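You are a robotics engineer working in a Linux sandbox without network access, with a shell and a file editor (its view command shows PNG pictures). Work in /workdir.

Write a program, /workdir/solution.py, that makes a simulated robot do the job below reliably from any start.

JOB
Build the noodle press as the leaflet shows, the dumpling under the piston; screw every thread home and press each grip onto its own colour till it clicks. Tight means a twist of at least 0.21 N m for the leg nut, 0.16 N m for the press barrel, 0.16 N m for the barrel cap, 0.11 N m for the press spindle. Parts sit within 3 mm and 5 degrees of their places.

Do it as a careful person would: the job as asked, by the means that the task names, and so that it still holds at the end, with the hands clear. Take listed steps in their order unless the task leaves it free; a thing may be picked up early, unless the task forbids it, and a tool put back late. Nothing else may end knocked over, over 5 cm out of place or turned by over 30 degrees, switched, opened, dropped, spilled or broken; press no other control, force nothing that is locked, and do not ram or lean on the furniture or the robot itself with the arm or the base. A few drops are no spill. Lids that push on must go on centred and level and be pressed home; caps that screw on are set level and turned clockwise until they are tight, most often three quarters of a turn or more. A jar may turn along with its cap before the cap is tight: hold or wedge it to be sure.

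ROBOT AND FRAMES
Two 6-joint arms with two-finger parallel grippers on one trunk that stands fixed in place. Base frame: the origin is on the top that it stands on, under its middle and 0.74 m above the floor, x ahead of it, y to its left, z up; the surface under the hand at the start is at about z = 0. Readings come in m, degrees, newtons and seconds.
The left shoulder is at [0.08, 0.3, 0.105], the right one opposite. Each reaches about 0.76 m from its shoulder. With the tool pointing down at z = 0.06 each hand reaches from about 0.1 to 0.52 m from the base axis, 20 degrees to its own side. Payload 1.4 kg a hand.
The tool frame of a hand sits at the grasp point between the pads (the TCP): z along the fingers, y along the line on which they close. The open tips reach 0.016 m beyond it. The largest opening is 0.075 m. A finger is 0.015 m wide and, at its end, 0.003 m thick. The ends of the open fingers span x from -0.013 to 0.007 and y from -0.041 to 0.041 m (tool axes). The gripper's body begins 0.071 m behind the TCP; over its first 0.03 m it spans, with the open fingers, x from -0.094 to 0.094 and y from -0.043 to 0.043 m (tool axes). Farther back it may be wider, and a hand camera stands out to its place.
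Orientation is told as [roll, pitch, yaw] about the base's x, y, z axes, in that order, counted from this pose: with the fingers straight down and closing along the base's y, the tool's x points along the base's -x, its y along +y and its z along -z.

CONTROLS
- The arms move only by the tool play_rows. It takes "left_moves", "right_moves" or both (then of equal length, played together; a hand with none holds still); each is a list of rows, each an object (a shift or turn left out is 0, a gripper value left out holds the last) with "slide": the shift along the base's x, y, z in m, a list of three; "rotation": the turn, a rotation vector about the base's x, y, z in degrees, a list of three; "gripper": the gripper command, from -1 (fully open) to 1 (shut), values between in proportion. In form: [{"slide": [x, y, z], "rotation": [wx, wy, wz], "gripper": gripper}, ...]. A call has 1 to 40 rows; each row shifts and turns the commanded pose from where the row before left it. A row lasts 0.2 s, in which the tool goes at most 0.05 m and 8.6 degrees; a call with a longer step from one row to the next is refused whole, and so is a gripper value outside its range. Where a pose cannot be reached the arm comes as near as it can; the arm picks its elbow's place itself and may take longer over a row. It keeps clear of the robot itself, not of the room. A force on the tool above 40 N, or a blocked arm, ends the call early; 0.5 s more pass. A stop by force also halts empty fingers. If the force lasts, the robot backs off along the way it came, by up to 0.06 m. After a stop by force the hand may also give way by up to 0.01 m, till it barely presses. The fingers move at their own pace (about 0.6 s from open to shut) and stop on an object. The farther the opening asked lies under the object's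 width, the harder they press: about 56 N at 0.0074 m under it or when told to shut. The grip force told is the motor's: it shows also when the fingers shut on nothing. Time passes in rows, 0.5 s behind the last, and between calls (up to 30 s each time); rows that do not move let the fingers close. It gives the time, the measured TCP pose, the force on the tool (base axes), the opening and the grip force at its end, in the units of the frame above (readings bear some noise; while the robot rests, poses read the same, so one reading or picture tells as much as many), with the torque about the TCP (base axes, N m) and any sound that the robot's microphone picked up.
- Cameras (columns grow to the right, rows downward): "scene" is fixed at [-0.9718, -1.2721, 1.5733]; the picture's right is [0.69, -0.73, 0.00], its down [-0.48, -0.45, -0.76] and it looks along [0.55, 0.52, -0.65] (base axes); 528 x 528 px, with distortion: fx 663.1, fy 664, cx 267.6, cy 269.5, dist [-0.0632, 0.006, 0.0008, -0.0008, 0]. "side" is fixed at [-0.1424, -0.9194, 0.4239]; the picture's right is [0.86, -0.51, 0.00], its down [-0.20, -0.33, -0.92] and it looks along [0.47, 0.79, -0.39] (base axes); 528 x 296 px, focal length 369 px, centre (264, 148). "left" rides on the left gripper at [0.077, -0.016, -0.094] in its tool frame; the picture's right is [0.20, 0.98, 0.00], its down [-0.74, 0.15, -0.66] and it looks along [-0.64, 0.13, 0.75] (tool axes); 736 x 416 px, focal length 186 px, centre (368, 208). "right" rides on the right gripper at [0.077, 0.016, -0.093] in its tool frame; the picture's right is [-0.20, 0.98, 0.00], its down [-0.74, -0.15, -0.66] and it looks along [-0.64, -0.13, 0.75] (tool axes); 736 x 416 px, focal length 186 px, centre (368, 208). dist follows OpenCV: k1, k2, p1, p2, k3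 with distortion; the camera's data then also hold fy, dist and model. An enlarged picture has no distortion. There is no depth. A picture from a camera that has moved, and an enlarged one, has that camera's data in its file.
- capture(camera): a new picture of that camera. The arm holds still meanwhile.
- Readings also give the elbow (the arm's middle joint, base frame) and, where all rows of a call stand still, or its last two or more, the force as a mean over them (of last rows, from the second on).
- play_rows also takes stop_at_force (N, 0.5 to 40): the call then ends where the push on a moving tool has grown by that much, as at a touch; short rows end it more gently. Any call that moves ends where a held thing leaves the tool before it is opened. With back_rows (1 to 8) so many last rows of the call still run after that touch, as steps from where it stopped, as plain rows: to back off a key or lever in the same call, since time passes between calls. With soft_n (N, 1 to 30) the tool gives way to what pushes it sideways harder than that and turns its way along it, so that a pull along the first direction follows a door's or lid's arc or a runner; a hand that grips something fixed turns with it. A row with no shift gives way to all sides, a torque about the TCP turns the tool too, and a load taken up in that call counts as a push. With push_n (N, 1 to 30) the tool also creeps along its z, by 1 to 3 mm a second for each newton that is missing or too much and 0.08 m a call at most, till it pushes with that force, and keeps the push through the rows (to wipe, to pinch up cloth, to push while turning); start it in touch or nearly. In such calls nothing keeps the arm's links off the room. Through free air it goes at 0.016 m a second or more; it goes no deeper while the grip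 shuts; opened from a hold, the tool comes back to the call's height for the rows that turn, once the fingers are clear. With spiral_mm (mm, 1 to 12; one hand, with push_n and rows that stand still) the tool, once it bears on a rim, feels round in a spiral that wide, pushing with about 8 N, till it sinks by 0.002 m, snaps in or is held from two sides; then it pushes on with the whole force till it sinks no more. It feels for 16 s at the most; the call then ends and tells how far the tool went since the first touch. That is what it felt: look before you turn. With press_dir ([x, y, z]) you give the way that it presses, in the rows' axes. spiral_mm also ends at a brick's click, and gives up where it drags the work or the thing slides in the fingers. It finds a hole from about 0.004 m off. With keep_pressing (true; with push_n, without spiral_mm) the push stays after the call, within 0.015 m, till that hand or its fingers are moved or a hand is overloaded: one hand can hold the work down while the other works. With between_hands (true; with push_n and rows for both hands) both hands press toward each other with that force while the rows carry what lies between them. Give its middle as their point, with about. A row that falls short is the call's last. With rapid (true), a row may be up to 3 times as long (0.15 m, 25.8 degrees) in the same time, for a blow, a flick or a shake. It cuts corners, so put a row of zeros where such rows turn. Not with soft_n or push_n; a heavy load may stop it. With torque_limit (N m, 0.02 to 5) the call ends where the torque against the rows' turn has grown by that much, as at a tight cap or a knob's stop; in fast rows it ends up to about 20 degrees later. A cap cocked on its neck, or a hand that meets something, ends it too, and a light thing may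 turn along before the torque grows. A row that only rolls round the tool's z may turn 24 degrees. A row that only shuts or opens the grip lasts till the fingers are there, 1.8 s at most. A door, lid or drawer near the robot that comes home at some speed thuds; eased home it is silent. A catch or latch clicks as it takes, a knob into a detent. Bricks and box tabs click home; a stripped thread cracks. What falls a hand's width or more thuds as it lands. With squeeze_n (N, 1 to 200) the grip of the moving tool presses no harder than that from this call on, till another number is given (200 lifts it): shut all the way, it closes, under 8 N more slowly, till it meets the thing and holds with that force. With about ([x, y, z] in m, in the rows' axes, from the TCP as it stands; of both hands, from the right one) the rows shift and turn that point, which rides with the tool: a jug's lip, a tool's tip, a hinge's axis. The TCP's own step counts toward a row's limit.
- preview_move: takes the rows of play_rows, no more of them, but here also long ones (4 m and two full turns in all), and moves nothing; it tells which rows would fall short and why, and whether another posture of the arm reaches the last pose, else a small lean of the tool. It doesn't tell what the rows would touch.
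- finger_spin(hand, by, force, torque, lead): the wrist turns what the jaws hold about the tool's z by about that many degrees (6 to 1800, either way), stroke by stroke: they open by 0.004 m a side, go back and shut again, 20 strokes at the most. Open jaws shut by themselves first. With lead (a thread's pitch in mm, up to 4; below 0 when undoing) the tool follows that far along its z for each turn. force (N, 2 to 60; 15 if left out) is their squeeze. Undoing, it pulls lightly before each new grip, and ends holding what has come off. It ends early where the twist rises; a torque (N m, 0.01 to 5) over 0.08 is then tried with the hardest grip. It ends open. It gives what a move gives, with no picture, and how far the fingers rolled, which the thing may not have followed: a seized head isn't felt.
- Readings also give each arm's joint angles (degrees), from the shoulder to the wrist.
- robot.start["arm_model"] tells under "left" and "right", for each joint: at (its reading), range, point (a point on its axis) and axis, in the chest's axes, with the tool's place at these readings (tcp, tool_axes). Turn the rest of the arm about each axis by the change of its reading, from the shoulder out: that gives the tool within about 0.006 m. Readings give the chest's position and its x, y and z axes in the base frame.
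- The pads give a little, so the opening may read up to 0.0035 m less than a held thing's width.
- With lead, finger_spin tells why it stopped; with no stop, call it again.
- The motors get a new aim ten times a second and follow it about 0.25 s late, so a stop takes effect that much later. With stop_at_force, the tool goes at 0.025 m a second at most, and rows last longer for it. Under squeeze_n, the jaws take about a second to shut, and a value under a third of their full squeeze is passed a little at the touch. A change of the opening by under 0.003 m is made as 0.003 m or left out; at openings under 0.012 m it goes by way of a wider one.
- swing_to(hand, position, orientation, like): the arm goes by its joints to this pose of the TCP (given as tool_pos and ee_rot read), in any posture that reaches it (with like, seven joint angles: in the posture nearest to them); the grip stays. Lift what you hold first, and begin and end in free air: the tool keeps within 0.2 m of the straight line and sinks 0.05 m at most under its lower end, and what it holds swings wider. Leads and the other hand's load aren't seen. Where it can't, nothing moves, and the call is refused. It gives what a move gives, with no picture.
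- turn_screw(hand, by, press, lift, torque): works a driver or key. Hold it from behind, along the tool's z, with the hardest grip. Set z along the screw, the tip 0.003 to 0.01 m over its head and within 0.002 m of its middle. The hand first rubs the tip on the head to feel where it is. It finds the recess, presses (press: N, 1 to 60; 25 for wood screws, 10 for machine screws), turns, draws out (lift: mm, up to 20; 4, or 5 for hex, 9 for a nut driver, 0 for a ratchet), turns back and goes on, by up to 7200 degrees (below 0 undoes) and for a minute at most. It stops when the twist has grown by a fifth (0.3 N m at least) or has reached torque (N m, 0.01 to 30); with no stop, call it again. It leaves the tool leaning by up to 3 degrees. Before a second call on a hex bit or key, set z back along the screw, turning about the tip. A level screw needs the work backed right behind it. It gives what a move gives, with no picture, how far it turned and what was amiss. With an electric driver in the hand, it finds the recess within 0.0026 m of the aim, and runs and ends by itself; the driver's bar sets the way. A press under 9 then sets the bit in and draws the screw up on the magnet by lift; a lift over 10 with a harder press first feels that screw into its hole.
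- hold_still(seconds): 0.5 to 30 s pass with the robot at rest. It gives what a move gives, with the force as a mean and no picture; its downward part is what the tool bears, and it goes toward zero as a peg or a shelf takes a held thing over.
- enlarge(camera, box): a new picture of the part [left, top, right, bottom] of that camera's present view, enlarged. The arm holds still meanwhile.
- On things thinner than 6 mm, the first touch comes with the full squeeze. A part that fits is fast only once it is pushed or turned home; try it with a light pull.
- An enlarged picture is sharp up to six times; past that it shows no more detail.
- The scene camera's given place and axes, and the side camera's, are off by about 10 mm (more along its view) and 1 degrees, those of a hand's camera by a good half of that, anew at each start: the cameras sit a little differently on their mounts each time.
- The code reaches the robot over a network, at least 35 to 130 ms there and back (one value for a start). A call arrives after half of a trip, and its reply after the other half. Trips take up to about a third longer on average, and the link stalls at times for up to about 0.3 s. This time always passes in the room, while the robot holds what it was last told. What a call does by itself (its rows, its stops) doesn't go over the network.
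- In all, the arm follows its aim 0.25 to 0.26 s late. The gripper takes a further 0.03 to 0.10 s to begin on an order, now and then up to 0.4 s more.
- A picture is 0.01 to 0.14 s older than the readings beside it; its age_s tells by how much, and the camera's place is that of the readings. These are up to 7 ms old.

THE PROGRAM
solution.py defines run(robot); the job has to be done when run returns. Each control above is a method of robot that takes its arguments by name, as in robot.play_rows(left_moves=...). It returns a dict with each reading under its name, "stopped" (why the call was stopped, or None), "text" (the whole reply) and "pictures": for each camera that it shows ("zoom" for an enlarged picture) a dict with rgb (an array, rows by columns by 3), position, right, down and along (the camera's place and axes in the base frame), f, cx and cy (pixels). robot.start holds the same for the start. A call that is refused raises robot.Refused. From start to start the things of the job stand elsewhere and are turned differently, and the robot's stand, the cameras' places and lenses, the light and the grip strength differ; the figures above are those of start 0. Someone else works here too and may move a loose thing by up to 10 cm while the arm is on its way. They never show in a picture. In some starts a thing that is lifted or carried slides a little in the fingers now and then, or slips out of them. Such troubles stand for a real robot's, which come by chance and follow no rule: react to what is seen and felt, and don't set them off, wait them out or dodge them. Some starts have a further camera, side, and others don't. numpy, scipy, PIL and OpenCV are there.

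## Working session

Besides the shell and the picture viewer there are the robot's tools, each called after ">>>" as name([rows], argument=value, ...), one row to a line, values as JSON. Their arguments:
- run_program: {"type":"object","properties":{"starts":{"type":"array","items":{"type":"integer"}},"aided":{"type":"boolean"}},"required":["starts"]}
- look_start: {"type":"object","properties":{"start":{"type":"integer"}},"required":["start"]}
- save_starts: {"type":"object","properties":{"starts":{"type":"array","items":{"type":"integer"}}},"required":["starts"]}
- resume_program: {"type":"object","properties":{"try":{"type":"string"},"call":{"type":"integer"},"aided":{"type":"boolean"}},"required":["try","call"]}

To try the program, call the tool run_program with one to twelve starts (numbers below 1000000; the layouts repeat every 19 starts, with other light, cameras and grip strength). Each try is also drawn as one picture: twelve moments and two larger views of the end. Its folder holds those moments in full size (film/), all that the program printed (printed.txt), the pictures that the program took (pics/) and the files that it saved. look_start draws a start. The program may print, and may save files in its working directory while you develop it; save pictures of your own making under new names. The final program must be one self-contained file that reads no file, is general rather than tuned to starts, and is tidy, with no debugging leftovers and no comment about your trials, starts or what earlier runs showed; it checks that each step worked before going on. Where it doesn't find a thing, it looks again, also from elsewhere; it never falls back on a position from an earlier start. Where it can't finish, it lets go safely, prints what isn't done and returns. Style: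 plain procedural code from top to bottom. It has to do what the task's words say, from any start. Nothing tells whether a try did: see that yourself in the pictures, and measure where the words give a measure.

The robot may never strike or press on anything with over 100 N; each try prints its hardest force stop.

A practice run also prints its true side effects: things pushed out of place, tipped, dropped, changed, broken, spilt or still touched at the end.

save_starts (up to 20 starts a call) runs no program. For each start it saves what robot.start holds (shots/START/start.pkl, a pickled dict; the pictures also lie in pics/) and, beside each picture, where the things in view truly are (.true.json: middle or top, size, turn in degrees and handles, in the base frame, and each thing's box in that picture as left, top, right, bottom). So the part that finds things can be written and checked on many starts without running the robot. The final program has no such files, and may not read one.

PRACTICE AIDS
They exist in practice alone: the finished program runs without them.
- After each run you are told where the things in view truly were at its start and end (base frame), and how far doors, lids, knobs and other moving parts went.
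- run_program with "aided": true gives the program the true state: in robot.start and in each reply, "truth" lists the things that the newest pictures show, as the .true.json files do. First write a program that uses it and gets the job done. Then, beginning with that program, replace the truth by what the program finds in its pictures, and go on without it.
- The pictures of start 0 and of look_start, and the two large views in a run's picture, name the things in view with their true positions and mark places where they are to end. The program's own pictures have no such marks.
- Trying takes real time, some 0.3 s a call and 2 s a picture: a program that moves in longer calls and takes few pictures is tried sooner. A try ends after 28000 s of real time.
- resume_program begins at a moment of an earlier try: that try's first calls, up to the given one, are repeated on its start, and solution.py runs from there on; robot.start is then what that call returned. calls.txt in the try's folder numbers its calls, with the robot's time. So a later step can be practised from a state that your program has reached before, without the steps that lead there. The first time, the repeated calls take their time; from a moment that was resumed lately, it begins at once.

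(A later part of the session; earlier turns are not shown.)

```bash
cd /workdir && cat src/p4*.py src/p5*.py | head -c 29500
```

```text
# ---------------------------------------------------------------- fitting parts to pictures

EDGE_WAYS = 8


def hues(rgb):
    """For each pixel: how much redder than green, greener than blue and how bright it is."""
    red, green, blue = np.moveaxis(np.log(cv2.GaussianBlur(rgb, (0, 0), 0.8).astype(np.float32) + 6), -1, 0)
    return np.dstack([red - green, green - blue, (red + green + blue) / 3])


def colour_masks(rgb, table):
    warm, yellow, bright = np.moveaxis(hues(rgb) - table, -1, 0)
    red, green = (warm > 0.35) & (yellow < 0.08), warm < -0.3
    brown = (warm > 0.3) & (yellow < 1.3 * warm) & ~red
    brass = (yellow > 0.4) & ~brown & ~green
    strong = red | green | brown | brass
    dark = (bright < -0.7) & (yellow < 0) & ~strong
    return {"red": red, "green": green, "brown": brown, "brass": brass, "dark": dark, "warm": red | brown | brass,
            "pale": ((yellow < -0.08) | dark | (bright > 0.3)) & ~strong, "shiny": red | brown | brass | (bright < -1.2)}


def edge_maps(edges, angle):
    """For each direction, the distance from every pixel to an edge that runs so."""
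    running_so = [edges & (np.cos(2 * (angle - way)) > 0.7) for way in np.arange(EDGE_WAYS) * np.pi / EDGE_WAYS]
    return np.minimum([cv2.distanceTransform((~one).astype(np.uint8), cv2.DIST_L2, 3) for one in running_so], 99)


def prepare(side, shot):
    """A picture with its colours and edges."""
    image = cv2.GaussianBlur(np.log(shot["rgb"].astype(np.float32) + 25), (0, 0), 0.8)
    dx, dy = (cv2.Sobel(image, cv2.CV_32F, *order, scale=1 / 8) for order in ((1, 0), (0, 1)))
    xx, xy, yy = ((a * b).mean(axis=2) for a, b in ((dx, dx), (dx, dy), (dy, dy)))
    strength, angle = np.sqrt(xx + yy), 0.5 * np.arctan2(2 * xy, xx - yy)
    faint = max(0.012, 2.5 * np.median(strength))
    gradient = [(1000 * strength * f(angle)).astype(np.int16) for f in (np.cos, np.sin)]
    edges = cv2.Canny(*gradient, 1000 * faint, 1500 * faint, L2gradient=True) > 0
    return {"side": side, "rgb": shot["rgb"], "image": image, "faint": faint, "edges": edges, "angle": angle,
            "distances": edge_maps(edges, angle), "masks": colour_masks(shot["rgb"], arms[side]["table"]),
            "f": shot["f"], "centre": np.array([shot["cx"], shot["cy"]]) - 0.5, "size": np.array(image.shape[1::-1])}


def pixels_of(picture, seen):
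    """Where points given in the camera's frame show."""
    return picture["f"] * seen[..., :2] / np.maximum(seen[..., 2:], 1e-3) + picture["centre"]


def inside(picture, pixels, border=3):
    return ((pixels > border) & (pixels < picture["size"] - 1 - border)).all(axis=-1)


def hidden_by_robot(side, eye, points):
    hidden = np.zeros(len(points), bool)
    for arm in SIDES:
        balls = arm_balls(arm, arms[arm]["joints"], arms[arm]["gap"])[2 * len(FINGER_BALLS):]
        hidden |= behind_balls(balls[length(balls[:, :3] - eye) > balls[:, 3] + 0.03], eye, points)
        for mirror in (1, -1):
            into = pose([0, -arms[arm]["gap"] / 2, 0]) @ np.diag([1, mirror, 1, 1]) @ inverse(where(arm))
            start = apply(into, eye)
            hidden |= behind_solid(FINGER, start, apply(into, points) - start, 0.995, 1.0 * MM)
    return hidden


def hidden_by_parts(eye, points, skip=()):
    hidden = np.zeros(len(points), bool)
    for name, model in parts.items():
        frame = where(name)
        ball = np.r_[apply(frame, model["middle"]), model["radius"]]
        behind = behind_balls(ball[None], eye, eye + 9 * (points - eye)) & ~hidden
        if name not in skip and behind.any():
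            hidden[behind] = behind_part(model, apply(inverse(frame), eye), apply(inverse(frame), points[behind]))
    return hidden


def soft_edges(samples, pixels):
    """Of the dumpling's edges only its outline and its flat ends show."""
    sides = ConvexHull(pixels).equations
    outermost = (pixels @ sides[:, :2].T + sides[:, 2]).max(axis=1) > -0.005 * np.ptp(pixels, axis=0).max()
    return outermost | (np.abs(samples[:, 2] - 18 * MM) > 17.9 * MM)


def squashed(name, samples):
    """The dumpling's edge samples as the fingers flatten it, if they hold it."""
    if belief["parent"][name] not in SIDES:
        return samples
    closing = belief["value"][name][1, :3]
    lost = 1 - min((arms[belief["parent"][name]]["gap"] + MM) / 0.042, 1)
    return samples - lost * np.outer((samples[:, :3] - parts[name]["middle"]) @ closing, np.r_[closing, 0, 0, 0])


def visible_edges(name, picture):
    frame, camera = where(name), where(picture["side"] + " camera")
    samples, numbers = outline(parts[name], apply(inverse(frame), camera[:3, 3]))
    points = apply(frame, samples[:, :3])
    pixels = pixels_of(picture, apply(inverse(camera), points))
    shown = inside(picture, pixels)
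    if name == "dumpling" and shown.any():
        shown &= soft_edges(samples, pixels)
        samples = squashed(name, samples)
    if shown.any():
        shown[shown] = ~(hidden_by_robot(picture["side"], camera[:3, 3], apply(frame, samples[shown, :3]))
                         | hidden_by_parts(camera[:3, 3], points[shown]))
    return samples[shown], np.unique(numbers[shown], return_inverse=True)[1]


def project_edges(picture, frame, samples):
    """The samples' pixels, normals, spacing, pixels a metre, and how they move along the normals with the pose."""
    seen, steps = apply(frame, samples[:, :3]), samples[:, 3:] @ frame[:3, :3].T
    slants, scale = seen[:, :2] / seen[:, 2:], picture["f"] / seen[:, 2]
    steps = (steps[:, :2] - slants * steps[:, 2:]) * scale[:, None]
    spacing = length(steps) + 1e-9
    normals = np.c_[-steps[:, 1], steps[:, 0]] / spacing[:, None]
    pushes = (np.c_[normals, -(normals * slants).sum(axis=1)] * scale[:, None]) @ frame[:3, :3]
    return pixels_of(picture, seen), normals, spacing, scale, np.c_[pushes, np.cross(samples[:, :3], pushes)]


def spots_of(picture, pixels):
    spots = np.clip(np.round(pixels).astype(int), 0, picture["size"] - 1)
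    return spots[..., 1], spots[..., 0]


def colour_distances(picture, colour):
    """How far each pixel lies off that colour; pale things mirror the room, so any colour may be theirs."""
    if colour == "pale":
        return np.zeros(picture["size"][::-1], np.float32)
    mask = picture["masks"][{"green": "green", "dark": "pale", "brass": "shiny"}.get(colour, "warm")]
    return np.clip(cv2.distanceTransform((~mask).astype(np.uint8), cv2.DIST_L2, 3) - 2, 0, 99)


def edge_distances(picture, pixels, normals, off_colour):
    ways = np.round(np.arctan2(normals[:, 1], normals[:, 0]) * EDGE_WAYS / np.pi).astype(int) % EDGE_WAYS
    spots = spots_of(picture, pixels)
    return np.where(inside(picture, pixels, 0), picture["distances"][(ways, *spots)] + off_colour[spots], 99)


def nearest_edges(picture, pixels, normals, width):
    """The offset along each normal to the likeliest edge, and that edge's strength."""
    offsets = np.arange(-int(2.5 * width) - 3, int(2.5 * width) + 4)
    profiles = 0
    for aside in (-1.2, 0, 1.2):
        spots = (pixels + aside * normals[:, ::-1] * [1, -1])[:, None] + offsets[:, None] * normals[:, None]
        profiles = profiles + cv2.remap(picture["image"], spots.astype(np.float32), None, cv2.INTER_LINEAR,
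                                        borderMode=cv2.BORDER_REPLICATE) / 3
    slopes = np.sqrt((((profiles[:, 2:] - profiles[:, :-2]) / 2) ** 2).mean(axis=2))
    before, peak, after = slopes[:, :-2], slopes[:, 1:-1], slopes[:, 2:]
    real = (peak >= before) & (peak > after) & (peak > 0.7 * picture["faint"])
    scores = real * np.minimum(peak, 0.08) ** 0.7 * np.exp(-0.5 * (offsets[2:-2] / width) ** 2)
    best = np.arange(len(pixels)), scores.argmax(axis=1)
    shift = 0.5 * (before - after)[best] / np.minimum((before - 2 * peak + after)[best], -1e-9)
    return offsets[2:-2][best[1]] + np.clip(shift, -0.5, 0.5), (peak * real)[best]


def search_edges(picture, frame, samples, root, off_colour):
    """The pose, as a multiple of its spread, that lays most samples on edges."""
    samples = samples[::1 + len(samples) // 160]
    _, normals, spacing, scale, moves = project_edges(picture, frame, samples)
    weights = np.minimum(spacing, 6) / np.minimum(spacing, 6).sum()
    finest = max(1.0, 0.15 * MM * scale.mean())
    best, width = np.zeros(6), 1.5 * np.eye(6)
    for _ in range(12):
        reach = np.sqrt(weights @ length(moves @ root @ width) ** 2)
        if reach < finest:
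            break
        tries = best + np.vstack([np.zeros(6), chance.normal(size=(500, 6))]) @ width.T
        pixels = pixels_of(picture, apply(frame @ nudge(tries @ root.T), samples[:, :3]))
        near = max(finest, reach / 6)
        scores = 1 / (1 + (edge_distances(picture, pixels, normals, off_colour) / near) ** 2) @ weights
        scores -= 0.5 * (off_colour[spots_of(picture, pixels)] > near) @ weights + 0.004 * length(tries) ** 2
        elite = tries[np.argsort(-scores)[:20]]
        best = elite[0]
        width = np.linalg.cholesky(0.7 * np.cov(elite.T) + 0.08 * width @ width.T)
    return best


def fit(name, picture):
    """Fits a part's edges to the picture within its present doubt; None where too little of it shows."""
    camera = picture["side"] + " camera"
    samples, numbers = visible_edges(name, picture)
    if len(samples) < 20:
        return None
    frame, rows = inverse(where(camera)) @ where(name), relative_sensitivity(name, camera)
    if np.minimum(project_edges(picture, frame, samples)[2], 6).sum() < 50:
        return None
    blur, grain = np.array((0.4, 0.45) if name == "dumpling" else (0.05, 0.17)) * MM
    blur += 0.1 * length(frame[:3, 3]) / picture["f"]
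    floor = np.repeat([blur, blur / parts[name]["radius"]], 3)
    depth = np.r_[inverse(frame)[:3, 3] - parts[name]["middle"], 0, 0, 0] * 0.25 * MM / parts[name]["girth"]
    root = np.linalg.cholesky(rows @ belief["cover"] @ rows.T + np.diag(floor**2) + np.outer(depth, depth))
    off_colour = colour_distances(picture, parts[name]["colour"])
    found = np.r_[search_edges(picture, frame, samples, root, off_colour), np.zeros(numbers.max() + 1)]
    for width in (3.0, 2.2, 1.7, 1.3, 1.3):
        pixels, normals, spacing, scale, moves = project_edges(picture, frame @ nudge(root @ found[:6]), samples)
        near = max(1.0, grain * scale.mean())
        offsets, strengths = nearest_edges(picture, pixels, normals, width * near)
        strengths *= off_colour[spots_of(picture, pixels + offsets[:, None] * normals)] < near
        biases = np.eye(numbers.max() + 1)[numbers] * (0.15 * MM * scale + 0.1)[:, None]
        misses = offsets - biases @ found[6:]
        shown = np.minimum(spacing, 6) * inside(picture, pixels)
        weights = shown / 6 * np.minimum(strengths / 0.05, 1) / (1 + (misses / (0.5 * width * near)) ** 2) ** 2
        design = np.c_[moves @ root, biases]
        weighted = design.T * weights / (0.6 * near) ** 2
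        cover = np.linalg.inv(weighted @ design + np.eye(len(found)))
        found = cover @ weighted @ (misses + design @ found)
    match = shown @ ((strengths > picture["faint"]) & (np.abs(offsets) < 1.2 * near)) / (shown.sum() + 1e-9)
    return {"match": match, "surprise": length(found[:6]), "extent": shown.sum(), "change": root @ found[:6],
            "update": (rows, root, found[:6], cover[:6, :6])}


def best_fit(name, picture, tries=3):
    return max(filter(None, (fit(name, picture) for _ in range(tries))), key=lambda result: result["match"], default=None)


def fit_loosely(name, picture, deviations, turns=(np.eye(4),) * 3):
    """A fit that allows for the part, or the whole press, having shifted; "start" tells the belief that it needs."""
    value, cover, results = belief["value"][name], belief["cover"], []
    for turned_so in turns:
        belief["value"][name], belief["cover"] = turned_so @ value, cover.copy()
        loosen(name, deviations)
        if name in rig["done"] and parts[name]["radius"] > 0.03:
            loosen("base", spread(2.5, 0, 0, 1))
        result = fit(name, picture)
        results += [result | {"start": (belief["value"][name], belief["cover"])}] if result else []
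    belief["value"][name], belief["cover"] = value, cover
    return max(results, key=lambda result: result["match"], default=None)


def shifts_of(name):
    """How a part may have moved unseen on what holds it, each with the match under which that is suspected."""
    holder, angles = belief["parent"][name], np.linspace(-36, 36, 6) * DEG
    shifts = [(0.6, spread(2, 2, 2, 2) if holder else spread(3, 0.3, 0.3, 1.5))]
    if holder in SIDES:
        slid = np.array([4 * MM, 0.5 * MM, 4 * MM, 1 * DEG, 6 * DEG, 1 * DEG])
        shifts.append((0.8, slid, pose(PAD) @ spin(1, angles) @ pose(-PAD)))
    if holder == "cap":
        shifts.append((0.5, spread(0.5, 0.5, 0.5, 6), spin(2, 1.3 * angles)))
    return shifts


def track(name, picture):
    """Corrects the belief by one part in one picture and tells how well it matched; None if it doesn't show."""
    unsure = deviations_of(name, picture["side"] + " camera")[:3].max() > 2 * MM
    result = best_fit(name, picture, 4 if unsure else 1)
    if result is None:
        return None
    for suspect, *shift in shifts_of(name):
        if (result["match"] < suspect or result["surprise"] > 4.5) and result["extent"] > 150:
            loose = fit_loosely(name, picture, *shift)
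            needed = result["match"] + (0.12 if result["surprise"] < 4.5 else -0.03)
            if loose and loose["match"] > max(needed, 0.5) and loose["extent"] > 0.7 * result["extent"]:
                result, (belief["value"][name], belief["cover"]) = loose, loose["start"]
    if result["match"] > (0.4 if result["extent"] > 200 else 0.6) and result["surprise"] < 5.5:
        absorb(*result["update"])
    if name == "base":
        rig["base astray"] = result["match"] < 0.2 and result["extent"] > 300
    return result["match"]


def track_all(picture, first=()):
    """Tracks the named parts, then the others from the largest in the picture down."""
    eye = where(picture["side"] + " camera")[:3, 3]
    others = [name for name in parts if parts[name]["edges"] and name not in first]
    others.sort(key=lambda name: (name in ("leaflet", "rack"), length(middle_of(name) - eye) / parts[name]["radius"]))
    return {name: track(name, picture) for name in [*first, *others]}


# ---------------------------------------------------------------- moving

TRAVEL_ROOM = 0.018
FRICTION = np.array([0.05, 0.15, 0.15, 0.6, 0.38, 0.55]) * DEG
rig = {}


class Trouble(Exception):
    """A step did not go as planned."""


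def read_tool(reply, side):
    axes = Rotation.from_euler("xyz", reply[side + "_ee_rot"], degrees=True).as_matrix()
    return pose(reply[side + "_tool_pos"] - ROOT[side], axes) @ DOWNWARD


def note_reading(reply):
    for side in SIDES:
        arms[side]["gap"] = reply[side + "_finger_gap"]
        arms[side]["grip"] = reply[side + "_finger_force"]
        arms[side]["force"] = np.array(reply[side + "_wrist_force"])
        arms[side]["torque"] = np.array(reply[side + "_ft_torque"])
        note_joints(side, solve_chain(read_tool(reply, side)))


def start_afresh(side):
    """At the start and after a stop, the motors are told to stay where they are."""
    arm = arms[side]
    arm.update({"told": arm["joints"], "aim": arm["joints"], "way": 0.0})


def order(control, **arguments):
    """Calls one of the robot's controls, and notices when a part has left a hand."""
    try:
        reply = getattr(rig["robot"], control)(**arguments)
    except rig["robot"].Refused as refusal:
        raise Trouble(str(refusal)) from None
    for sound in re.findall("snap|click|pop", str(reply.get("heard"))):
        rig["clicked"] = sound != "pop"
    if "left_tool_pos" in reply:
        note_reading(reply)
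        reply["stopped"] = reply["stopped"] or ("out of reach" if "out of reach" in reply["text"] else None)
        for side in SIDES:
            stopped = reply["stopped"] if side + "_moves" in arguments else None
            if stopped:
                start_afresh(side)
            for name in held_by(side):
                empty = arms[side]["gap"] < 0.35 * arms[side]["held width"] or arms[side]["grip"] < 0.6
                if empty or "left the tool" in str(stopped):
                    lose(name)
                    raise Trouble("it slipped out of the hand")
    return reply


def lose(name):
    """Forgets a part, but for where it was last."""
    rig["last seen"][name] = where(name)
    if belief["parent"][name] not in SIDES:
        rig["last rest"][name] = belief["parent"][name], belief["value"][name]
    del parts[name]


def held_by(side):
    return [name for name in parts if belief["parent"][name] == side]


def rows_along(tools):
    return [{"slide": (last[:3, 3] - first[:3, 3]).tolist(),
             "rotation": (turn_vector(last[:3, :3] @ first[:3, :3].T) / DEG).tolist()} for first, last in zip(tools, tools[1:])]


def tell_motors(side, joints, touch=False):
    """The poses, from the last one told, that take the joints through these readings in spite of their friction.

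    A miss of the last aim, the more so after a long way through free air, shows where the command truly stands.
    """
    arm = arms[side]
    gain, limit = 1 - 0.65 * np.exp(-arm["way"] / (25 * DEG)), 0.1 * DEG * (arm["way"] > 0) + 0.03 * arm["way"]
    told = arm["told"] - np.clip(gain * (arm["aim"] - arm["joints"]), -limit, limit)
    steps, leads = np.diff(np.vstack([arm["joints"], joints]), axis=0), [np.zeros(6)]
    for step in steps:
        leads.append(np.clip(leads[-1] + step / (0.12 * DEG), -1, 1))
    commands = np.vstack([told, joints + FRICTION * leads[1:]])
    arm.update({"told": commands[-1], "aim": joints[-1], "way": 0.0 if touch else length(steps).sum()})
    return chain(commands)[:, 6]


def rows_through(tools, pace):
    """Rows along a fine path of poses, at that share of the full speed, easing in and out."""
    steps = twist_of(inverse(tools[:-1]) @ tools[1:])
    efforts = np.r_[0, np.cumsum(np.maximum(length(steps[:, :3]) / 0.048, length(steps[:, 3:]) / (8.3 * DEG)) + 1e-9)]
    count = int(np.ceil(efforts[-1] / pace + (1 if efforts[-1] > 0.6 * pace else 0)))
    shares = np.r_[0.5, np.ones(count - 2), 0.5] if count > 1 else np.ones(1)
    marks = np.interp(np.cumsum(shares) / shares.sum() * efforts[-1], efforts, np.arange(len(tools)))
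    indices = np.minimum(marks.astype(int), len(steps) - 1)
    return rows_along([tools[0], *tools[indices] @ nudge((marks - indices)[:, None] * steps[indices])])


def grip_row(gap):
    return {"gripper": float(np.clip(1 - 2 * gap / WIDEST, -1, 1))}


def play(side, joints, pace=1.0, gap=None, touch=False, **options):
    """Sets the fingers' gap, if given, and sends the arm through these joint readings; tells why it was stopped."""
    if np.isnan(joints).any():
        return "out of reach"
    rows = rows_through(tell_motors(side, np.atleast_2d(joints), touch), pace) + [{"slide": [0, 0, 0]}]
    rows = rows if gap is None else [grip_row(gap)] + rows
    for first in range(0, len(rows), 40):
        stopped = order("play_rows", **{side + "_moves": rows[first:first + 40]}, rapid=bool(pace > 1), **options)["stopped"]
        if stopped and re.search("force|blocked", stopped):
            raise Trouble("the hand met something")
        if stopped:
            return stopped
    return None


def slide_to(side, tool, pace=0.5, **options):
    """Takes the tool straight to a true pose."""
    return play(side, joints_for(side, between(where(side), tool, np.linspace(0, 1, 13)[1:])), pace, **options)


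def set_gap(side, gap, **options):
    return order("play_rows", **{side + "_moves": [grip_row(gap)]}, **options)


def room_from_robot(side, joints, balls):
    """How far balls in the tool's frame are from the arms' feet and from their own arm, as the robot reckons it."""
    frames, across = chain(joints), np.r_[ROOT[OTHER[side]] - ROOT[side], 0]
    hand, room = moved_balls(frames[:, 6], balls), np.full(len(joints), 1.0)
    fixed = np.vstack([FOOT_BALLS, FOOT_BALLS + across, ARM_BALLS[0] + across])
    body = np.concatenate([np.broadcast_to(fixed, (len(joints), *fixed.shape)), moved_balls(frames[:, 0], ARM_BALLS[0]),
                           moved_balls(frames[:, 1], ARM_BALLS[1][:3])], axis=1)
    for ball in np.moveaxis(body, 1, 0):
        near = length(ball[:, :3] - apply(frames[:, 6], (0, 0, -0.07))) < 0.24
        gaps = length(hand[near, :, :3] - ball[near, None, :3]) - hand[near, :, 3] - ball[near, 3:]
        room[near] = np.minimum(room[near], gaps.min(axis=1))
    return np.maximum(room - 4 * MM, room / 3)


def clearance(side, joints, gap, load=None, skip=()):
    """The least distance between the arm, with a load of balls in its tool's frame, and all but the skipped parts or arm."""
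    reachable = joint_room(joints) > 0
    result = np.full(reachable.shape, -1.0)
    if not reachable.any():
        return result
    balls = arm_balls(side, joints[reachable], gap, links=(3, 2, 1))
    hand = hand_balls(gap)
    if load is not None:
        balls = np.concatenate([moved_balls(true_chain(side, joints[reachable])[:, 6], load), balls], axis=1)
    centres, radii = balls[..., :3], balls[..., 3]
    wall = where("leaflet")[0, 3] + 0.19 if "leaflet" in parts else 0.45 + 0.55 * centres[..., 2]
    gaps = np.minimum(centres[..., 2] - rig["floor"], wall - centres[..., 0])
    for name, model in parts.items():
        if name not in skip and belief["parent"][name] != side:
            frame = where(name)
            near = length(centres - apply(frame, model["middle"])) < model["radius"] + radii + 0.035
            if near.any():
                gaps[near] = np.minimum(gaps[near], distance_to(model, apply(inverse(frame), centres[near])))
    other = arm_balls(OTHER[side], arms[OTHER[side]]["joints"], arms[OTHER[side]]["gap"])
    other = other[(other[:, 3] > 0.004) & (OTHER[side] not in skip)]
    for ball in other[(length(other[:, None, :3] - centres[:, ::8].reshape(-1, 3)) < 0.2).any(axis=1)]:
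        gaps = np.minimum(gaps, length(centres - ball[:3]) - ball[3] - 0.02)
    own = room_from_robot(side, joints[reachable], hand if load is None else np.vstack([hand, load]))
    result[reachable] = np.minimum(np.minimum((gaps - radii).min(axis=1), own), 0.035)
    return result


def near_the_robot(tools):
    return length(tools[:, None, :2, 3] - [ROOT["left"][:2], ROOT["right"][:2], (0, 0)]).min() < 0.21


def refused_rows(side, joints):
    """The steps between these joint readings at which the robot, which keeps clear of itself, would fall short."""
    if not near_the_robot(true_chain(side, joints)[:, 6]):
        return []
    text = order("preview_move", **{side + "_moves": rows_along(chain(joints)[:, 6])})["text"]
    refused = re.search(r"fall short: row ([\d, ]+)", text)
    return [int(row) for row in re.findall(r"\d+", refused.group(1))] if refused else []


def load_balls(name, in_hand):
    samples = np.vstack(parts[name]["edges"])[::8, :3]
    points = apply(in_hand, np.vstack([parts[name]["corners"][::2], samples]))
    return np.c_[points, np.zeros(len(points))]


def load_of(side):
    return load_balls(held_by(side)[0], belief["value"][held_by(side)[0]]) if held_by(side) else None


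def joint_line(first, last):
    return np.linspace(first, last, 2 + int(length((last - first) * [1, 1, 1, 0.6, 0.6, 0.4]) / 0.025))


def room_at(side, joints):
    """The clearance of the arm with its present grip and load."""
    return clearance(side, np.clip(joints, JOINT_LOW + 1e-3, JOINT_HIGH - 1e-3), arms[side]["gap"], load_of(side))


def way_out(side, joints):
    """Joint readings close by, with more room, that the arm can go to straight from these."""
    for _ in range(3):
        room = room_at(side, joints[None])[0]
        if room > 0.7 * TRAVEL_ROOM:
            return
        twists = chance.normal(size=(200, 6)) * [0.012, 0.008, 0.012, 0.15, 0.15, 0.05] + [0, 0, -0.022, 0, 0, 0]
        ends = joints_for(side, true_chain(side, joints)[6] @ nudge(twists))
        ends = ends[joint_room(ends) > DEG]
        rooms = room_at(side, np.linspace(joints, ends, 7)[1:])
        worth = np.where(rooms.min(axis=0) > min(room, 3 * MM) - MM, rooms[-1] + 2 * rooms.min(axis=0), -1)
        if not len(ends) or worth.max() == -1:
            return
        joints = ends[worth.argmax()]
        yield joints


def get_clear(side):
    for joints in way_out(side, arms[side]["joints"]):
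        play(side, joint_line(arms[side]["joints"], joints)[1:], 0.5)


def free_ways(side, start, goal, detours=120):
    """Ways to the goal that touch nothing known, as their corners in joint readings, the shortest first."""
    ends = np.array([start, goal])
    slack = room_at(side, ends) - MM

    def free(first, last):
        joints = joint_line(first, last)
        needed = np.minimum(TRAVEL_ROOM, (slack + 0.03 * length(joints[:, None] - ends)).min(axis=1))
        return all((room_at(side, joints[some]) >= needed[some]).all() for some in (slice(None, None, 5), slice(None)))

    if free(start, goal):
        yield [start, goal]
    vias = chance.normal(size=(4 * detours, 6)) * [0.25, 0.35, 0.35, 0.4, 0.3, 0.3] + [0, -0.3, -0.1, 0, 0, 0]
    vias = vias * chance.uniform(0.2, 1.5, (len(vias), 1)) + start + (goal - start) * chance.uniform(-0.1, 1.1, (len(vias), 1))
    vias = vias[(joint_room(vias) > 4 * DEG) & (room_at(side, vias) > TRAVEL_ROOM + 0.005)]
    from_start, to_goal = [], []
    for via in vias[np.argsort(length(vias - start) + length(vias - goal))][:detours]:
        leaves, arrives = free(start, via), free(via, goal)
        if leaves and arrives:
            yield [start, via, goal]
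        pairs = [(via, late) for late in to_goal[-3:] if leaves] + [(early, via) for early in from_start[-3:] if arrives]
        yield from ([start, early, late, goal] for early, late in pairs if not (leaves and arrives) and free(early, late))
        from_start += [via] * leaves
        to_goal += [via] * arrives


def ways_to(side, goal):
    """The straight way if it is free, then ways that first leave and last enter any narrow place."""
    start = arms[side]["joints"]
    yield from free_ways(side, start, goal, 0)
    for _ in range(2):
        out, into = [start, *way_out(side, start)], [goal, *way_out(side, goal)]
        for _, corners in zip(range(12), free_ways(side, out[-1], into[-1])):
            yield out[:-1] + corners + into[-2::-1]


def steps_along(corners):
    """A way in as many steps as a preview takes."""
    count = min(12, 36 // (len(corners) - 1))
    return np.vstack([corners[0], *(np.linspace(*leg, 1 + count)[1:] for leg in zip(corners, corners[1:]))])


def permitted(side, tools, gap):
    """Whether the robot would let the hand go to these poses."""
    if not near_the_robot(tools):
        return True
    if abs(arms[side]["gap"] - gap) > 2 * MM and not held_by(side):
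        set_gap(side, gap, squeeze_n=200)
    park(OTHER[side])
    goals = joints_for(side, tools)
    steps = steps_along(next(ways_to(side, goals[0]), [arms[side]["joints"], goals[0]]))
    return max(refused_rows(side, np.vstack([steps, goals[1:]])), default=0) < len(steps) - 1


def travel(side, goal):
    """Takes the arm around all known things to these joint readings; tells whether it arrived."""
    for corners in ways_to(side, goal) if joint_room(goal) > 0 else ():
        if not refused_rows(side, steps_along(corners)):
            legs = zip(corners, corners[1:])
            stopped = any(play(side, joint_line(*leg)[1:], 0.75 if held_by(side) else 1.0) for leg in legs)
            return not stopped and length(arms[side]["joints"] - goal) < 6 * DEG
    return False


def come_to(side, tool):
    """Travels to a true pose in a narrow place, the last of the way slowly; tells whether it arrived."""
    goal = joints_for(side, tool)
    way = [goal, *way_out(side, goal)] if joint_room(goal) > 0 else [goal]
    return travel(side, way.pop()) and not any(
        play(side, joint_line(arms[side]["joints"], joints)[1:], 0.4) for joints in way[::-1])
```

```bash
cd /workdir && cat src/p4*.py src/p5*.py | tail -c +29501
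```

```text
(no output)
```

```bash
cd /workdir && cat src/p6*.py
```

```text
# ---------------------------------------------------------------- looking and finding

LOOSE_PARTS = ("rack", "plate", "dish", "barrel", "cap", "die", "piston", "dumpling",
               "nut 1", "nut 2", "nut 3", "red grip", "green grip")
TIPS = {  # by how many degrees a part is tipped as it usually rests on the table, and as it may after a fall
    "dish": (0, 180), "leg": (90, 0), "plate": (0, 180), "nut": (0, 90, 180), "die": (0, 90, 180), "barrel": (0, 98, 180),
    "dumpling": (0, 90), "piston": (0, 90, 129), "cap": (0, 90, 138, 180), "spindle": (90, -90),
    "red grip": (90, 0, 180), "green grip": (90, 0, 180)}
FIRST_LOOKS = ((38, 0.24, 0.21, 14, 0), (0, 0.24, 0.21, 14, 0), (60, 0.19, 0.17, 6, 15), (20, 0.33, 0.2, 16, 50))
WIDE = {"f": 186, "centre": np.array([367.5, 207.5]), "size": np.array([736, 416])}
BOTH_WAYS = np.vstack([np.eye(3), -np.eye(3)])
LEAFLET_PLACES = np.stack(np.meshgrid(np.arange(0.42, 0.66, 0.008), np.arange(-0.5, 0.5, 0.008), 0), axis=-1).reshape(-1, 3)


def photograph(side):
    shot = order("capture", camera=side)["pictures"][side]
    if "table" not in arms[side]:
        arms[side]["table"] = table_colour(side, shot)
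    return prepare(side, shot)


def close_up(side, points, margin=1.25):
    """An enlarged picture that holds these world points; None where they are out of view."""
    seen = apply(inverse(where(side + " camera")), points)
    pixels = np.clip(pixels_of(WIDE, seen[seen[:, 2] > 0.02]), -40, WIDE["size"] + 40)
    if not inside(WIDE, pixels).any():
        return None
    low, high = pixels.min(axis=0), pixels.max(axis=0)
    half = WIDE["size"] / 2 * np.clip(margin * ((high - low) / WIDE["size"]).max(), 1 / 6, 0.9)
    centre = np.clip((low + high) / 2, half, WIDE["size"] - half)
    box = [int(value) for value in np.r_[centre - half, centre + half]]
    return prepare(side, order("enlarge", camera=side, box=box)["pictures"]["zoom"])


def corners_of(name):
    return apply(where(name), parts[name]["corners"])


def ground_under(side, f, centre, pixels, height=0.0):
    """Where the rays through these pixels meet a level plane; far away for those that don't."""
    camera = where(side + " camera")
    rays = np.concatenate([(pixels - centre) / f, np.ones(pixels.shape[:-1] + (1,))], axis=-1) @ camera[:3, :3].T
    return camera[:3, 3] + rays * (camera[2, 3] - height) / np.maximum(-rays[..., 2:], 0.05)


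def in_work_area(points):
    return (points[..., 0] > -0.1) & (points[..., 0] < 0.68) & (np.abs(points[..., 1]) < 0.8)


def coarse_pixels(rgb):
    rows, columns = np.mgrid[2:rgb.shape[0]:4, 2:rgb.shape[1]:4]
    return np.dstack([columns, rows])


def table_colour(side, shot):
    pixels = coarse_pixels(shot["rgb"]).reshape(-1, 2)
    ground = ground_under(side, shot["f"], np.array([shot["cx"], shot["cy"]]), pixels)
    colours = hues(shot["rgb"])[pixels[:, 1], pixels[:, 0]]
    colours = colours[(ground[:, 0] > 0.1) & (ground[:, 0] < 0.45) & (np.abs(ground[:, 1]) < 0.45)]
    return np.median(colours[colours[:, 2] > np.percentile(colours[:, 2], 90) - 0.6], axis=0)


def open_view(picture, skip=()):
    """The pixels that show neither the robot nor a known part."""
    side, pixels = picture["side"], coarse_pixels(picture["rgb"])
    ground = ground_under(side, picture["f"], picture["centre"], pixels.reshape(-1, 2), -0.002)
    eye = where(side + " camera")[:3, 3]
    covered = hidden_by_robot(side, eye, ground) | hidden_by_parts(eye, ground, skip)
    covered = cv2.resize(covered.reshape(pixels.shape[:2]).astype(np.uint8), picture["size"], interpolation=cv2.INTER_NEAREST)
    return cv2.dilate(covered, np.ones((5, 5))) == 0


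def silhouette(model, frame, picture):
    mask = np.zeros(picture["size"][::-1], np.uint8)
    seen = inverse(where(picture["side"] + " camera")) @ frame
    for hull in model["hulls"]:
        pixels = np.clip(pixels_of(picture, apply(seen, hull)), -4000, 4000)
        cv2.fillConvexPoly(mask, cv2.convexHull((pixels * 4).astype(np.int32)), 1, shift=2)
    return mask


def on_table(name, turned_so):
    """The pose in which a part that is turned so touches the table, with its middle over the origin."""
    model = SHAPES[kind_of(name)]
    frame = turned_so @ pose(-model["middle"])
    return raised(-apply(frame, model["corners"])[:, 2].min()) @ frame


def resting_poses(name, fallen):
    """The ways in which a part can lie on the table, each with the angle by which it is tipped."""
    repeats, poses = SHAPES[kind_of(name)]["repeats"], []
    for tip in TIPS.get(kind_of(name), (0,))[:None if fallen else 1]:
        period = 360 if tip % 180 else 360 / repeats if repeats else 1
        poses += [(tip, spin(2, yaw * DEG) @ on_table(name, spin(0, tip * DEG))) for yaw in np.arange(0, period, 15)]
    return poses


def match_blob(name, picture, blob, view, fallen):
    """For each way that the part can rest: how well its outline can cover a blob of pixels, and at which pose."""
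    model, side = SHAPES[kind_of(name)], picture["side"]
    moments = cv2.moments(blob, True)
    middle = np.array([moments["m10"], moments["m01"]]) / moments["m00"]
    best = {}
    for tip, frame in resting_poses(name, fallen):
        height = apply(frame, model["middle"])[2]
        ground = ground_under(side, picture["f"], picture["centre"], middle, height)
        frame, overlap = pose(ground - height * UP) @ frame, 0.0
        for _ in range(3):
            drawn = silhouette(model, frame, picture) & view
            own = cv2.moments(drawn, True)
            if not 0.4 < own["m00"] / moments["m00"] < 3:
                break
            shared = cv2.countNonZero(drawn & blob)
            overlap = shared / (own["m00"] + moments["m00"] - shared)
            if overlap > best.get(tip, [0])[0]:
                best[tip] = overlap, frame, tip
            own_middle = np.array([own["m10"], own["m01"]]) / own["m00"]
            frame = pose(ground - ground_under(side, picture["f"], picture["centre"], own_middle, height)) @ frame
    return list(best.values())


def blobs_of(picture, colour, view):
    mask = picture["masks"]["warm" if colour == "red" else colour].astype(np.uint8) & view
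    mask = cv2.morphologyEx(cv2.morphologyEx(mask, cv2.MORPH_CLOSE, np.ones((3, 3))), cv2.MORPH_OPEN, np.ones((3, 3)))
    for contour in cv2.findContours(mask, cv2.RETR_EXTERNAL, cv2.CHAIN_APPROX_SIMPLE)[0]:
        ground = ground_under(picture["side"], picture["f"], picture["centre"], contour[:, 0].mean(axis=0), 0.015)
        near = length(ground - where(picture["side"] + " camera")[:3, 3]) < 0.6
        if cv2.contourArea(contour) > 25 and near and in_work_area(ground) and ("leaflet" in parts or ground[0] < 0.44):
            blob = cv2.drawContours(np.zeros_like(mask), [contour], 0, 1, -1) & view
            if picture["masks"][colour][blob > 0].mean() > 0.4:
                yield blob


def shows_colour(model, frame, picture):
    """Whether a fair share of what the part would cover at this pose has its colour."""
    masks = picture["masks"] | {"pale": ~(picture["masks"]["warm"] | picture["masks"]["green"])}
    covered = masks[model["colour"]][silhouette(model, frame, picture) > 0]
    return covered.sum() > 0.2 * len(covered)


def try_part(name, frame, picture, unevenness=0):
    """Fits a part that is not yet known, starting at a guessed pose, and leaves the belief as it was."""
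    before = belief["cover"].copy()
    add_part(name, frame, FIXED)
    sideways = 3 + 40 * parts[name]["radius"] + deviations_of(name, picture["side"] + " camera")[:3].max() / MM
    uneven = np.maximum(unevenness, (1.5, 5) if name == "dumpling" else (0.05, 0.05))
    loosen(name, spread(sideways, *uneven, 7))
    result = best_fit(name, picture, 2)
    fitted, eye = frame @ nudge(result["change"]) if result else frame, where(picture["side"] + " camera")[:3, 3]
    hidden = name != "base" and hidden_by_parts(eye, apply(fitted, [parts[name]["middle"]]), [name])[0]
    if hidden or not shows_colour(parts[name], fitted, picture):
        result = None
    result = result and result | {"name": name, "frame": frame, "loosened": belief["cover"]}
    del parts[name]
    belief["cover"] = before
    return result


def adopt(results):
    """Takes in the best of the tried parts if it matches well enough."""
    best = max(filter(None, results), key=lambda result: result["match"], default=None)
    if not best or best["match"] < 0.55 or best["extent"] < 250:
        return False
    add_part(best["name"], best["frame"], FIXED)
    belief["cover"] = best["loosened"]
    absorb(*best["update"])
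    return True


def spot_parts(picture, wanted, fallen=False):
    """Looks for these parts by colour and outline, and takes in those that a close-up bears out."""
    side = picture["side"]
    for colour in ("dark", "brown", "red", "brass", "green", "pale"):
        missing = [name for name in wanted if name not in parts and SHAPES[kind_of(name)]["colour"] == colour]
        view = open_view(picture).astype(np.uint8) if missing else None
        for blob in blobs_of(picture, colour, view) if missing else ():
            names = {kind_of(name): name for name in missing[::-1] if name not in parts}.values()
            guesses = [(name, *rest) for name in names for rest in match_blob(name, picture, blob, view, fallen) if rest[0] > 0.45]
            if not guesses:
                continue
            name, _, frame, _ = max(guesses, key=lambda guess: guess[1])
            zoomed = close_up(side, apply(frame, SHAPES[kind_of(name)]["corners"]), 1.5) or picture
            results = []
            for name, _, frame, tip in guesses:
                middle = pose(apply(frame, SHAPES[kind_of(name)]["middle"]))
                for yaw in (0, np.pi) if tip % 180 or name == "rack" else (0,):
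                    results.append(try_part(name, middle @ spin(2, yaw) @ inverse(middle) @ frame, zoomed, 6 * fallen))
            adopt(results)


def vote_for_leaflet(picture):
    """The leaflet stands where a sheet of its size is full of lines and has bare surroundings."""
    across, up = np.meshgrid(np.linspace(-0.235, 0.235, 17), np.linspace(-0.07, 1.07, 11))
    on_sheet = ((np.abs(across) < 0.21) & (up > 0) & (up < 1)).ravel()
    sheet = np.dstack([np.where(up > 0, 0.157, 0.3) * up, across, 0.266 * np.maximum(up, 0)]).reshape(-1, 3)
    seen = apply(inverse(where(picture["side"] + " camera")), LEAFLET_PLACES[:, None] + sheet)
    pixels = pixels_of(picture, seen)
    spots = spots_of(picture, pixels)
    busy = picture["distances"].min(axis=0)[spots] < 0.011 * picture["f"] / seen[..., 2]
    shown = inside(picture, pixels) & open_view(picture)[spots]
    rig["votes"] = rig.get("votes", 0) + (shown * np.where(on_sheet, busy - 0.5, 0.4 - 1.2 * busy)).sum(axis=1)


def place_leaflet():
    if "leaflet" not in parts and np.max(rig.get("votes", 0)) > 100:
        add_part("leaflet", pose(LEAFLET_PLACES[np.argmax(rig["votes"])]), spread(6, 1, 0.5, 1))


def fill_rack(picture):
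    """Finds the legs and the spindle in the rack, whichever way round the rack and the spindle's bar stand."""
    if "rack" not in parts or "spindle" in parts or rig.get("rack filled"):
        return
    zoomed = close_up(picture["side"], np.vstack([corners_of("rack"), corners_of("rack") + 0.08 * UP]), 1.1) or picture
    rack = belief["value"]["rack"]
    guesses = [(way, way @ pose([0, RACK_SLOTS[3] * MM, 6 * MM]) @ bar)
               for way in rack @ spin(2, np.array([0, np.pi])) for bar in spin(2, np.array([0, np.pi]))]
    scores = [pin_colours(zoomed, spindle) for _, spindle in guesses]
    if max(scores) > 1.0:
        way, spindle = guesses[np.argmax(scores)]
        believe("rack", way, spread(2, 0.05, 0.05, 1))
        add_part("spindle", inverse(way) @ spindle, spread(1, 0.2, 1, 2), "rack")
        for number, y in enumerate(RACK_SLOTS[:3], 1):
            add_part(f"leg {number}", pose([0, y * MM, 6 * MM]), spread(1, 0.2, 0.3, 2), "rack")
        rig["rack filled"] = True
        track_all(zoomed, ["rack"])


def pin_colours(picture, spindle):
    """From 0 to 2: how much red and green shows where a spindle at this pose has its red and its green pin."""
    total = 0.0
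    for colour, x in PIN_X.items():
        seen = apply(inverse(where(picture["side"] + " camera")) @ spindle, np.array([(x, 0, z) for z in range(62, 78)]) * MM)
        pixels = pixels_of(picture, seen)
        off = cv2.distanceTransform((~picture["masks"][colour]).astype(np.uint8), cv2.DIST_L2, 3)[spots_of(picture, pixels)]
        total += np.mean(inside(picture, pixels) & (off < 4 * MM * picture["f"] / seen[:, 2]))
    return total


def note_mat(picture):
    """Keeps the green places on the table in mind, so as to set nothing down on the mat."""
    pixels = coarse_pixels(picture["rgb"])[picture["masks"]["green"][2::4, 2::4] & open_view(picture)[2::4, 2::4]]
    ground = ground_under(picture["side"], picture["f"], picture["centre"], pixels)
    near = length(ground - where(picture["side"] + " camera")[:3, 3]) < 0.55
    rig["mat"] = np.unique(np.vstack([rig["mat"], ground[near].round(2)]), axis=0)


def look_round(side, wanted, fallen=False):
    """One wide picture: corrects the belief and looks for what is missing."""
    picture = photograph(side)
    for name, match in track_all(picture).items():
        if match is not None and belief["parent"][name] is None and name not in ("base", "rack", "leaflet"):
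            rig["misses"][name] = rig["misses"].get(name, 0) + 1 if match < 0.3 else 0
            if rig["misses"][name] > 1:
                rig["misses"][name] = 0
                lose(name)
    if "leaflet" not in parts:
        vote_for_leaflet(picture)
        place_leaflet()
    spot_parts(picture, wanted, fallen)
    fill_rack(picture)
    note_mat(picture)
    return picture


def posture(side, swing, reach, height, tilt, roll):
    """Joint readings for a tool swung inward, reaching out, tilted outward and rolled inward by so much."""
    inward = -DEG if side == "left" else DEG
    tool = pose(ROOT[side] * [1, 1, 0]) @ spin(2, swing * inward) @ pose([reach, 0, height])
    return joints_for(side, tool @ spin(1, -tilt * DEG) @ spin(2, roll * inward) @ DOWNWARD)


def park(side):
    """Swings an arm out of the other's way."""
    home = posture(side, -60, 0.22, 0.24, 22, 0)
    return length(arms[side]["joints"] - home) < 6 * DEG or travel(side, home)


def viewpoints(side, target, distances, elevations=(35, 85)):
    """Joint readings, with room around the arm, at which its camera sees the target clear of its fingers."""
    def some(low, high):
        return chance.uniform(low, high, 5000)

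    eyes = pose(target) @ spin(2, some(-np.pi, np.pi)) @ spin(1, (90 - some(*elevations)) * DEG) @ raised(some(*distances))
    cameras = eyes @ DOWNWARD @ spin(2, some(-np.pi, np.pi)) @ spin(0, -some(14, 28) * DEG) @ spin(1, some(-20, 20) * DEG)
    joints = joints_for(side, cameras @ inverse(belief["value"][side + " camera"]))
    joints = joints[joint_room(joints) > 4 * DEG][:300]
    return joints[room_at(side, joints) > TRAVEL_ROOM + 0.007]


def glimpse_base(side):
    """Takes the base for the dark blob that fits it best, as a rough first guess."""
    picture = photograph(side)
    view = open_view(picture, rig["done"]).astype(np.uint8)
    guesses = [rest[:2] for blob in blobs_of(picture, "dark", view) if blob.sum() > 1500
               for rest in match_blob("base", picture, blob, view, False)]
    overlap, frame = max(guesses, key=lambda guess: guess[0], default=(0, None))
    return frame if overlap > 0.6 else None


def find_base():
    """Looks about until it has the base in a close view, and tells which arm saw it."""
    for view in FIRST_LOOKS:
        for side in SIDES:
            park(OTHER[side])
            rough = glimpse_base(side) if travel(side, posture(side, *view)) else None
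            if rough is None:
                continue
            side = "left" if rough[1, 3] > 0 else "right"
            park(OTHER[side])
            choices = viewpoints(side, rough[:3, 3], (0.24, 0.32), (50, 85))
            if not len(choices) or not travel(side, choices[np.argmin(length(choices[:, 4:]))]):
                continue
            rough = glimpse_base(side)
            if rough is not None:
                picture = close_up(side, apply(rough, SHAPES["base"]["corners"]), 1.3)
                rough = pose(rough[:3, 3]) @ spin(2, heading(rig["last seen"].get("base", rough)))
                if adopt([try_part("base", rough @ spin(2, yaw * DEG), picture) for yaw in range(-54, 60, 12)]):
                    return side
    raise Trouble("the base was not found")


def calibrate(side):
    """Learns an arm's errors by looking at the base from postures that differ as much as they can."""
    park(OTHER[side])
    choices = np.vstack([viewpoints(side, middle_of("base"), (0.2, 0.42), (30, 85)) for _ in range(2)])
    choices = choices[(np.abs(choices[:, 4]) < 45 * DEG) & (np.abs(choices[:, 5]) < 95 * DEG)]
    seen = []
    for number in range(8):
        if not len(choices):
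            break
        if number:
            apart = length(choices[:, None] - np.array(seen)).min(axis=1)
            index = np.argmin(np.abs(apart - 0.3 * number))
        else:
            index = np.argmin(length(choices - arms[side]["joints"]) if "table" in arms[side] else length(choices[:, 4:]))
        seen.append(choices[index])
        if travel(side, choices[index]):
            wide = photograph(side)
            zoomed = close_up(side, corners_of("base"), 1.2) or wide
            for picture in (wide, zoomed):
                if number == 0:
                    doubt_arm(side)
                    doubt("base", spread(40, 0, 0, 4) * (not arms[OTHER[side]].get("calibrated")))
                track("base", picture)
            vote_for_leaflet(wide)
    arms[side]["calibrated"] = True


def well_seen(side, joints, cells):
    """Which places on the table the camera sees near, steeply and clear of the fingers at these joint readings."""
    cameras = true_chain(side, joints)[..., 6, :, :] @ belief["value"][side + " camera"]
    seen = apply(inverse(cameras), cells)
    pixels = pixels_of(WIDE, seen)
    clear = inside(WIDE, pixels, 25) & (pixels[..., 1] < 165 + 0.5 * np.maximum(np.abs(pixels[..., 0] - 368) - 110, 0))
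    return clear * np.clip((cameras[..., 2:3, 3] / length(seen) - 0.45) / 0.25, 0, 1)


def explore(wanted, centre, reach, views, fallen=False):
    """Looks over the table, first within that reach of the centre, till all the wanted parts are found."""
    cells = np.stack(np.meshgrid(np.arange(-0.04, 0.66, 0.04), np.arange(-0.76, 0.78, 0.04), 0), axis=-1).reshape(-1, 3)
    worth = 1 / (1 + (length(cells - centre) / reach) ** 6)
    if "leaflet" in parts:
        worth *= distance_to(parts["leaflet"], apply(inverse(where("leaflet")), cells + 0.01 * UP)) > 0
    side = "left" if centre[1] > 0 else "right"
    for _ in range(views):
        if all(name in parts for name in wanted):
            return True
        crowd = (length(cells[:, None] - cells) < 0.12) @ worth * chance.uniform(0.7, 1, len(cells))
        target = cells[np.argmax(crowd * worth * np.where((cells[:, 1] > 0) == (side == "left"), 2, 1))]
        if abs(target[1]) > 0.06 or chance.random() < 0.3:
            side = "left" if target[1] > 0 else "right"
        park(OTHER[side])
        choices = viewpoints(side, target, (0.2, 0.4), (40, 88))
        if len(choices):
            gains = well_seen(side, choices, cells) @ worth / (1 + 0.3 * length(choices - arms[side]["joints"]))
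            if travel(side, choices[np.argmax(gains)]):
                look_round(side, [name for name in wanted if fallen or name in LOOSE_PARTS], fallen)
                eye = where(side + " camera")[:3, 3]
                worth *= 1 - 0.8 * well_seen(side, arms[side]["joints"], cells) * ~hidden_by_parts(eye, cells)
        worth[length(cells - target) < 0.06] *= 0.5
    return all(name in parts for name in wanted)


def ledges(centre):
    """The places round the centre, on and close beside the known things, where a fallen part may have come to lie."""
    steps = np.arange(-0.16, 0.16, 0.004)
    points = np.stack(np.meshgrid(steps, steps, np.arange(0, 0.12, 0.002)), axis=-1) + centre * [1, 1, 0]
    room = np.full(points.shape[:3], 9.0)
    for name, model in parts.items():
        near = length(points - middle_of(name)) < model["radius"] + 0.03
        room[near] = np.minimum(room[near], distance_to(model, apply(inverse(where(name)), points[near])))
    solid_here = room < 1.3 * MM
    solid_here[..., 0] = room[..., :8].min(axis=-1) < 0.03
    covered = np.any([solid_here[..., above:above - 9] for above in range(1, 9)], axis=0)
    return points[:, :, :-9][solid_here[..., :-9] & ~covered]


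def strange_edges(picture):
    """The picture without the edges that the robot and the known parts account for."""
    known = (~open_view(picture, parts)).astype(np.uint8)
    for name in [name for name in parts if parts[name]["edges"]]:
        samples, seen = visible_edges(name, picture)[0], inverse(where(picture["side"] + " camera")) @ where(name)
        ends = [pixels_of(picture, apply(seen, samples[:, :3] + share * samples[:, 3:])) for share in (-0.5, 0.5)]
        cv2.polylines(known, list(np.stack(ends, axis=1).round().astype(np.int32)), False, 1, 5)
    return picture | {"distances": edge_maps(picture["edges"] & (known == 0), picture["angle"])}


def likely_rests(name, picture, spots):
    """The poses at these spots in which the part would account for most of the picture's strange edges."""
    model, camera, strange = SHAPES[kind_of(name)], where(picture["side"] + " camera"), strange_edges(picture)
    off_colour, guesses = colour_distances(picture, model["colour"]), []
    for _, rest in resting_poses(name, True):
        seen = inverse(camera) @ pose(spots.mean(axis=0)) @ rest
        samples = outline(model, inverse(seen)[:3, 3])[0]
        samples = samples[~behind_part(model, inverse(seen)[:3, 3], samples[:, :3])]
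        samples = samples[::1 + len(samples) // 80]
        _, normals, spacing, scale, _ = project_edges(picture, seen, samples)
        pixels = pixels_of(picture, apply(inverse(camera), apply(rest, samples[:, :3]) + spots[:, None]))
        misses = edge_distances(strange, pixels, normals, off_colour) / scale / (1.2 * MM + 0.02 * model["radius"])
        scores = 1 / (1 + misses**2) @ spacing / spacing.sum()
        guesses.append((scores.max(), pose(spots[scores.argmax()]) @ rest))
    return sorted(guesses, key=lambda guess: -guess[0])[:4]


def comb(name, centre, views):
    """Looks for a fallen part by its edges alone, on and between the known things; tells whether it was found."""
    spots, side = ledges(centre), "left" if centre[1] > 0 else "right"
    tiles = np.unique((spots / 0.08).round(), axis=0, return_inverse=True)[1].ravel()
    tiles = [spots[tiles == number] for number in np.unique(tiles)]
    tiles.sort(key=lambda tile: length(tile.mean(axis=0) - centre))
    park(OTHER[side])
    for view in range(views if tiles else 0):
        choices = viewpoints(side, spots.mean(axis=0), (0.18, 0.3), (35, 60) if view % 2 else (60, 88))
        if not len(choices) or not travel(side, choices[np.argmax(well_seen(side, choices, spots[::40]).sum(axis=1))]):
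            continue
        look_round(side, [name], True)
        for tile in tiles:
            if name not in parts and well_seen(side, arms[side]["joints"], tile).mean() > 0.2:
                picture = close_up(side, np.vstack([tile + way * SHAPES[kind_of(name)]["radius"] for way in BOTH_WAYS]), 1)
                guesses = likely_rests(name, picture, tile)
                adopt([try_part(name, frame, picture, 9) for score, frame in guesses if score > 0.45])
        if name in parts:
            return True
    return False


def wake(robot):
    """Takes the first readings and lifts both hands above everything that stands on the table."""
    rig.update({"robot": robot, "floor": 0.1, "unrest": 0.0, "done": [], "mat": np.zeros((0, 3)),
                "misses": {}, "last seen": {}, "last rest": {}, "base astray": False})
    for side in SIDES:
        doubt_arm(side)
    note_reading(robot.start)
    add_part("pole", pose(-ROOT["left"]), FIXED, "left root")
    for number, side in enumerate(SIDES, 1):
        add_part(f"mount {number}", raised(-ROOT[side][2]), FIXED, side + " root")
    for side in SIDES:
        start_afresh(side)
        swing = arms[side]["joints"][0] / DEG * (-1 if side == "left" else 1)
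        play(side, joint_line(arms[side]["joints"], posture(side, swing, 0.3, 0.2, 15, 0))[1:])


def take_stock():
    """Calibrates both arms and finds every part."""
    side = find_base()
    calibrate(side)
    calibrate(OTHER[side])
    place_leaflet()
    explore(LOOSE_PARTS + ("spindle",), middle_of("base") + [0.05, 0, 0], 0.45, 40)
    rig["floor"] = 0.0
```

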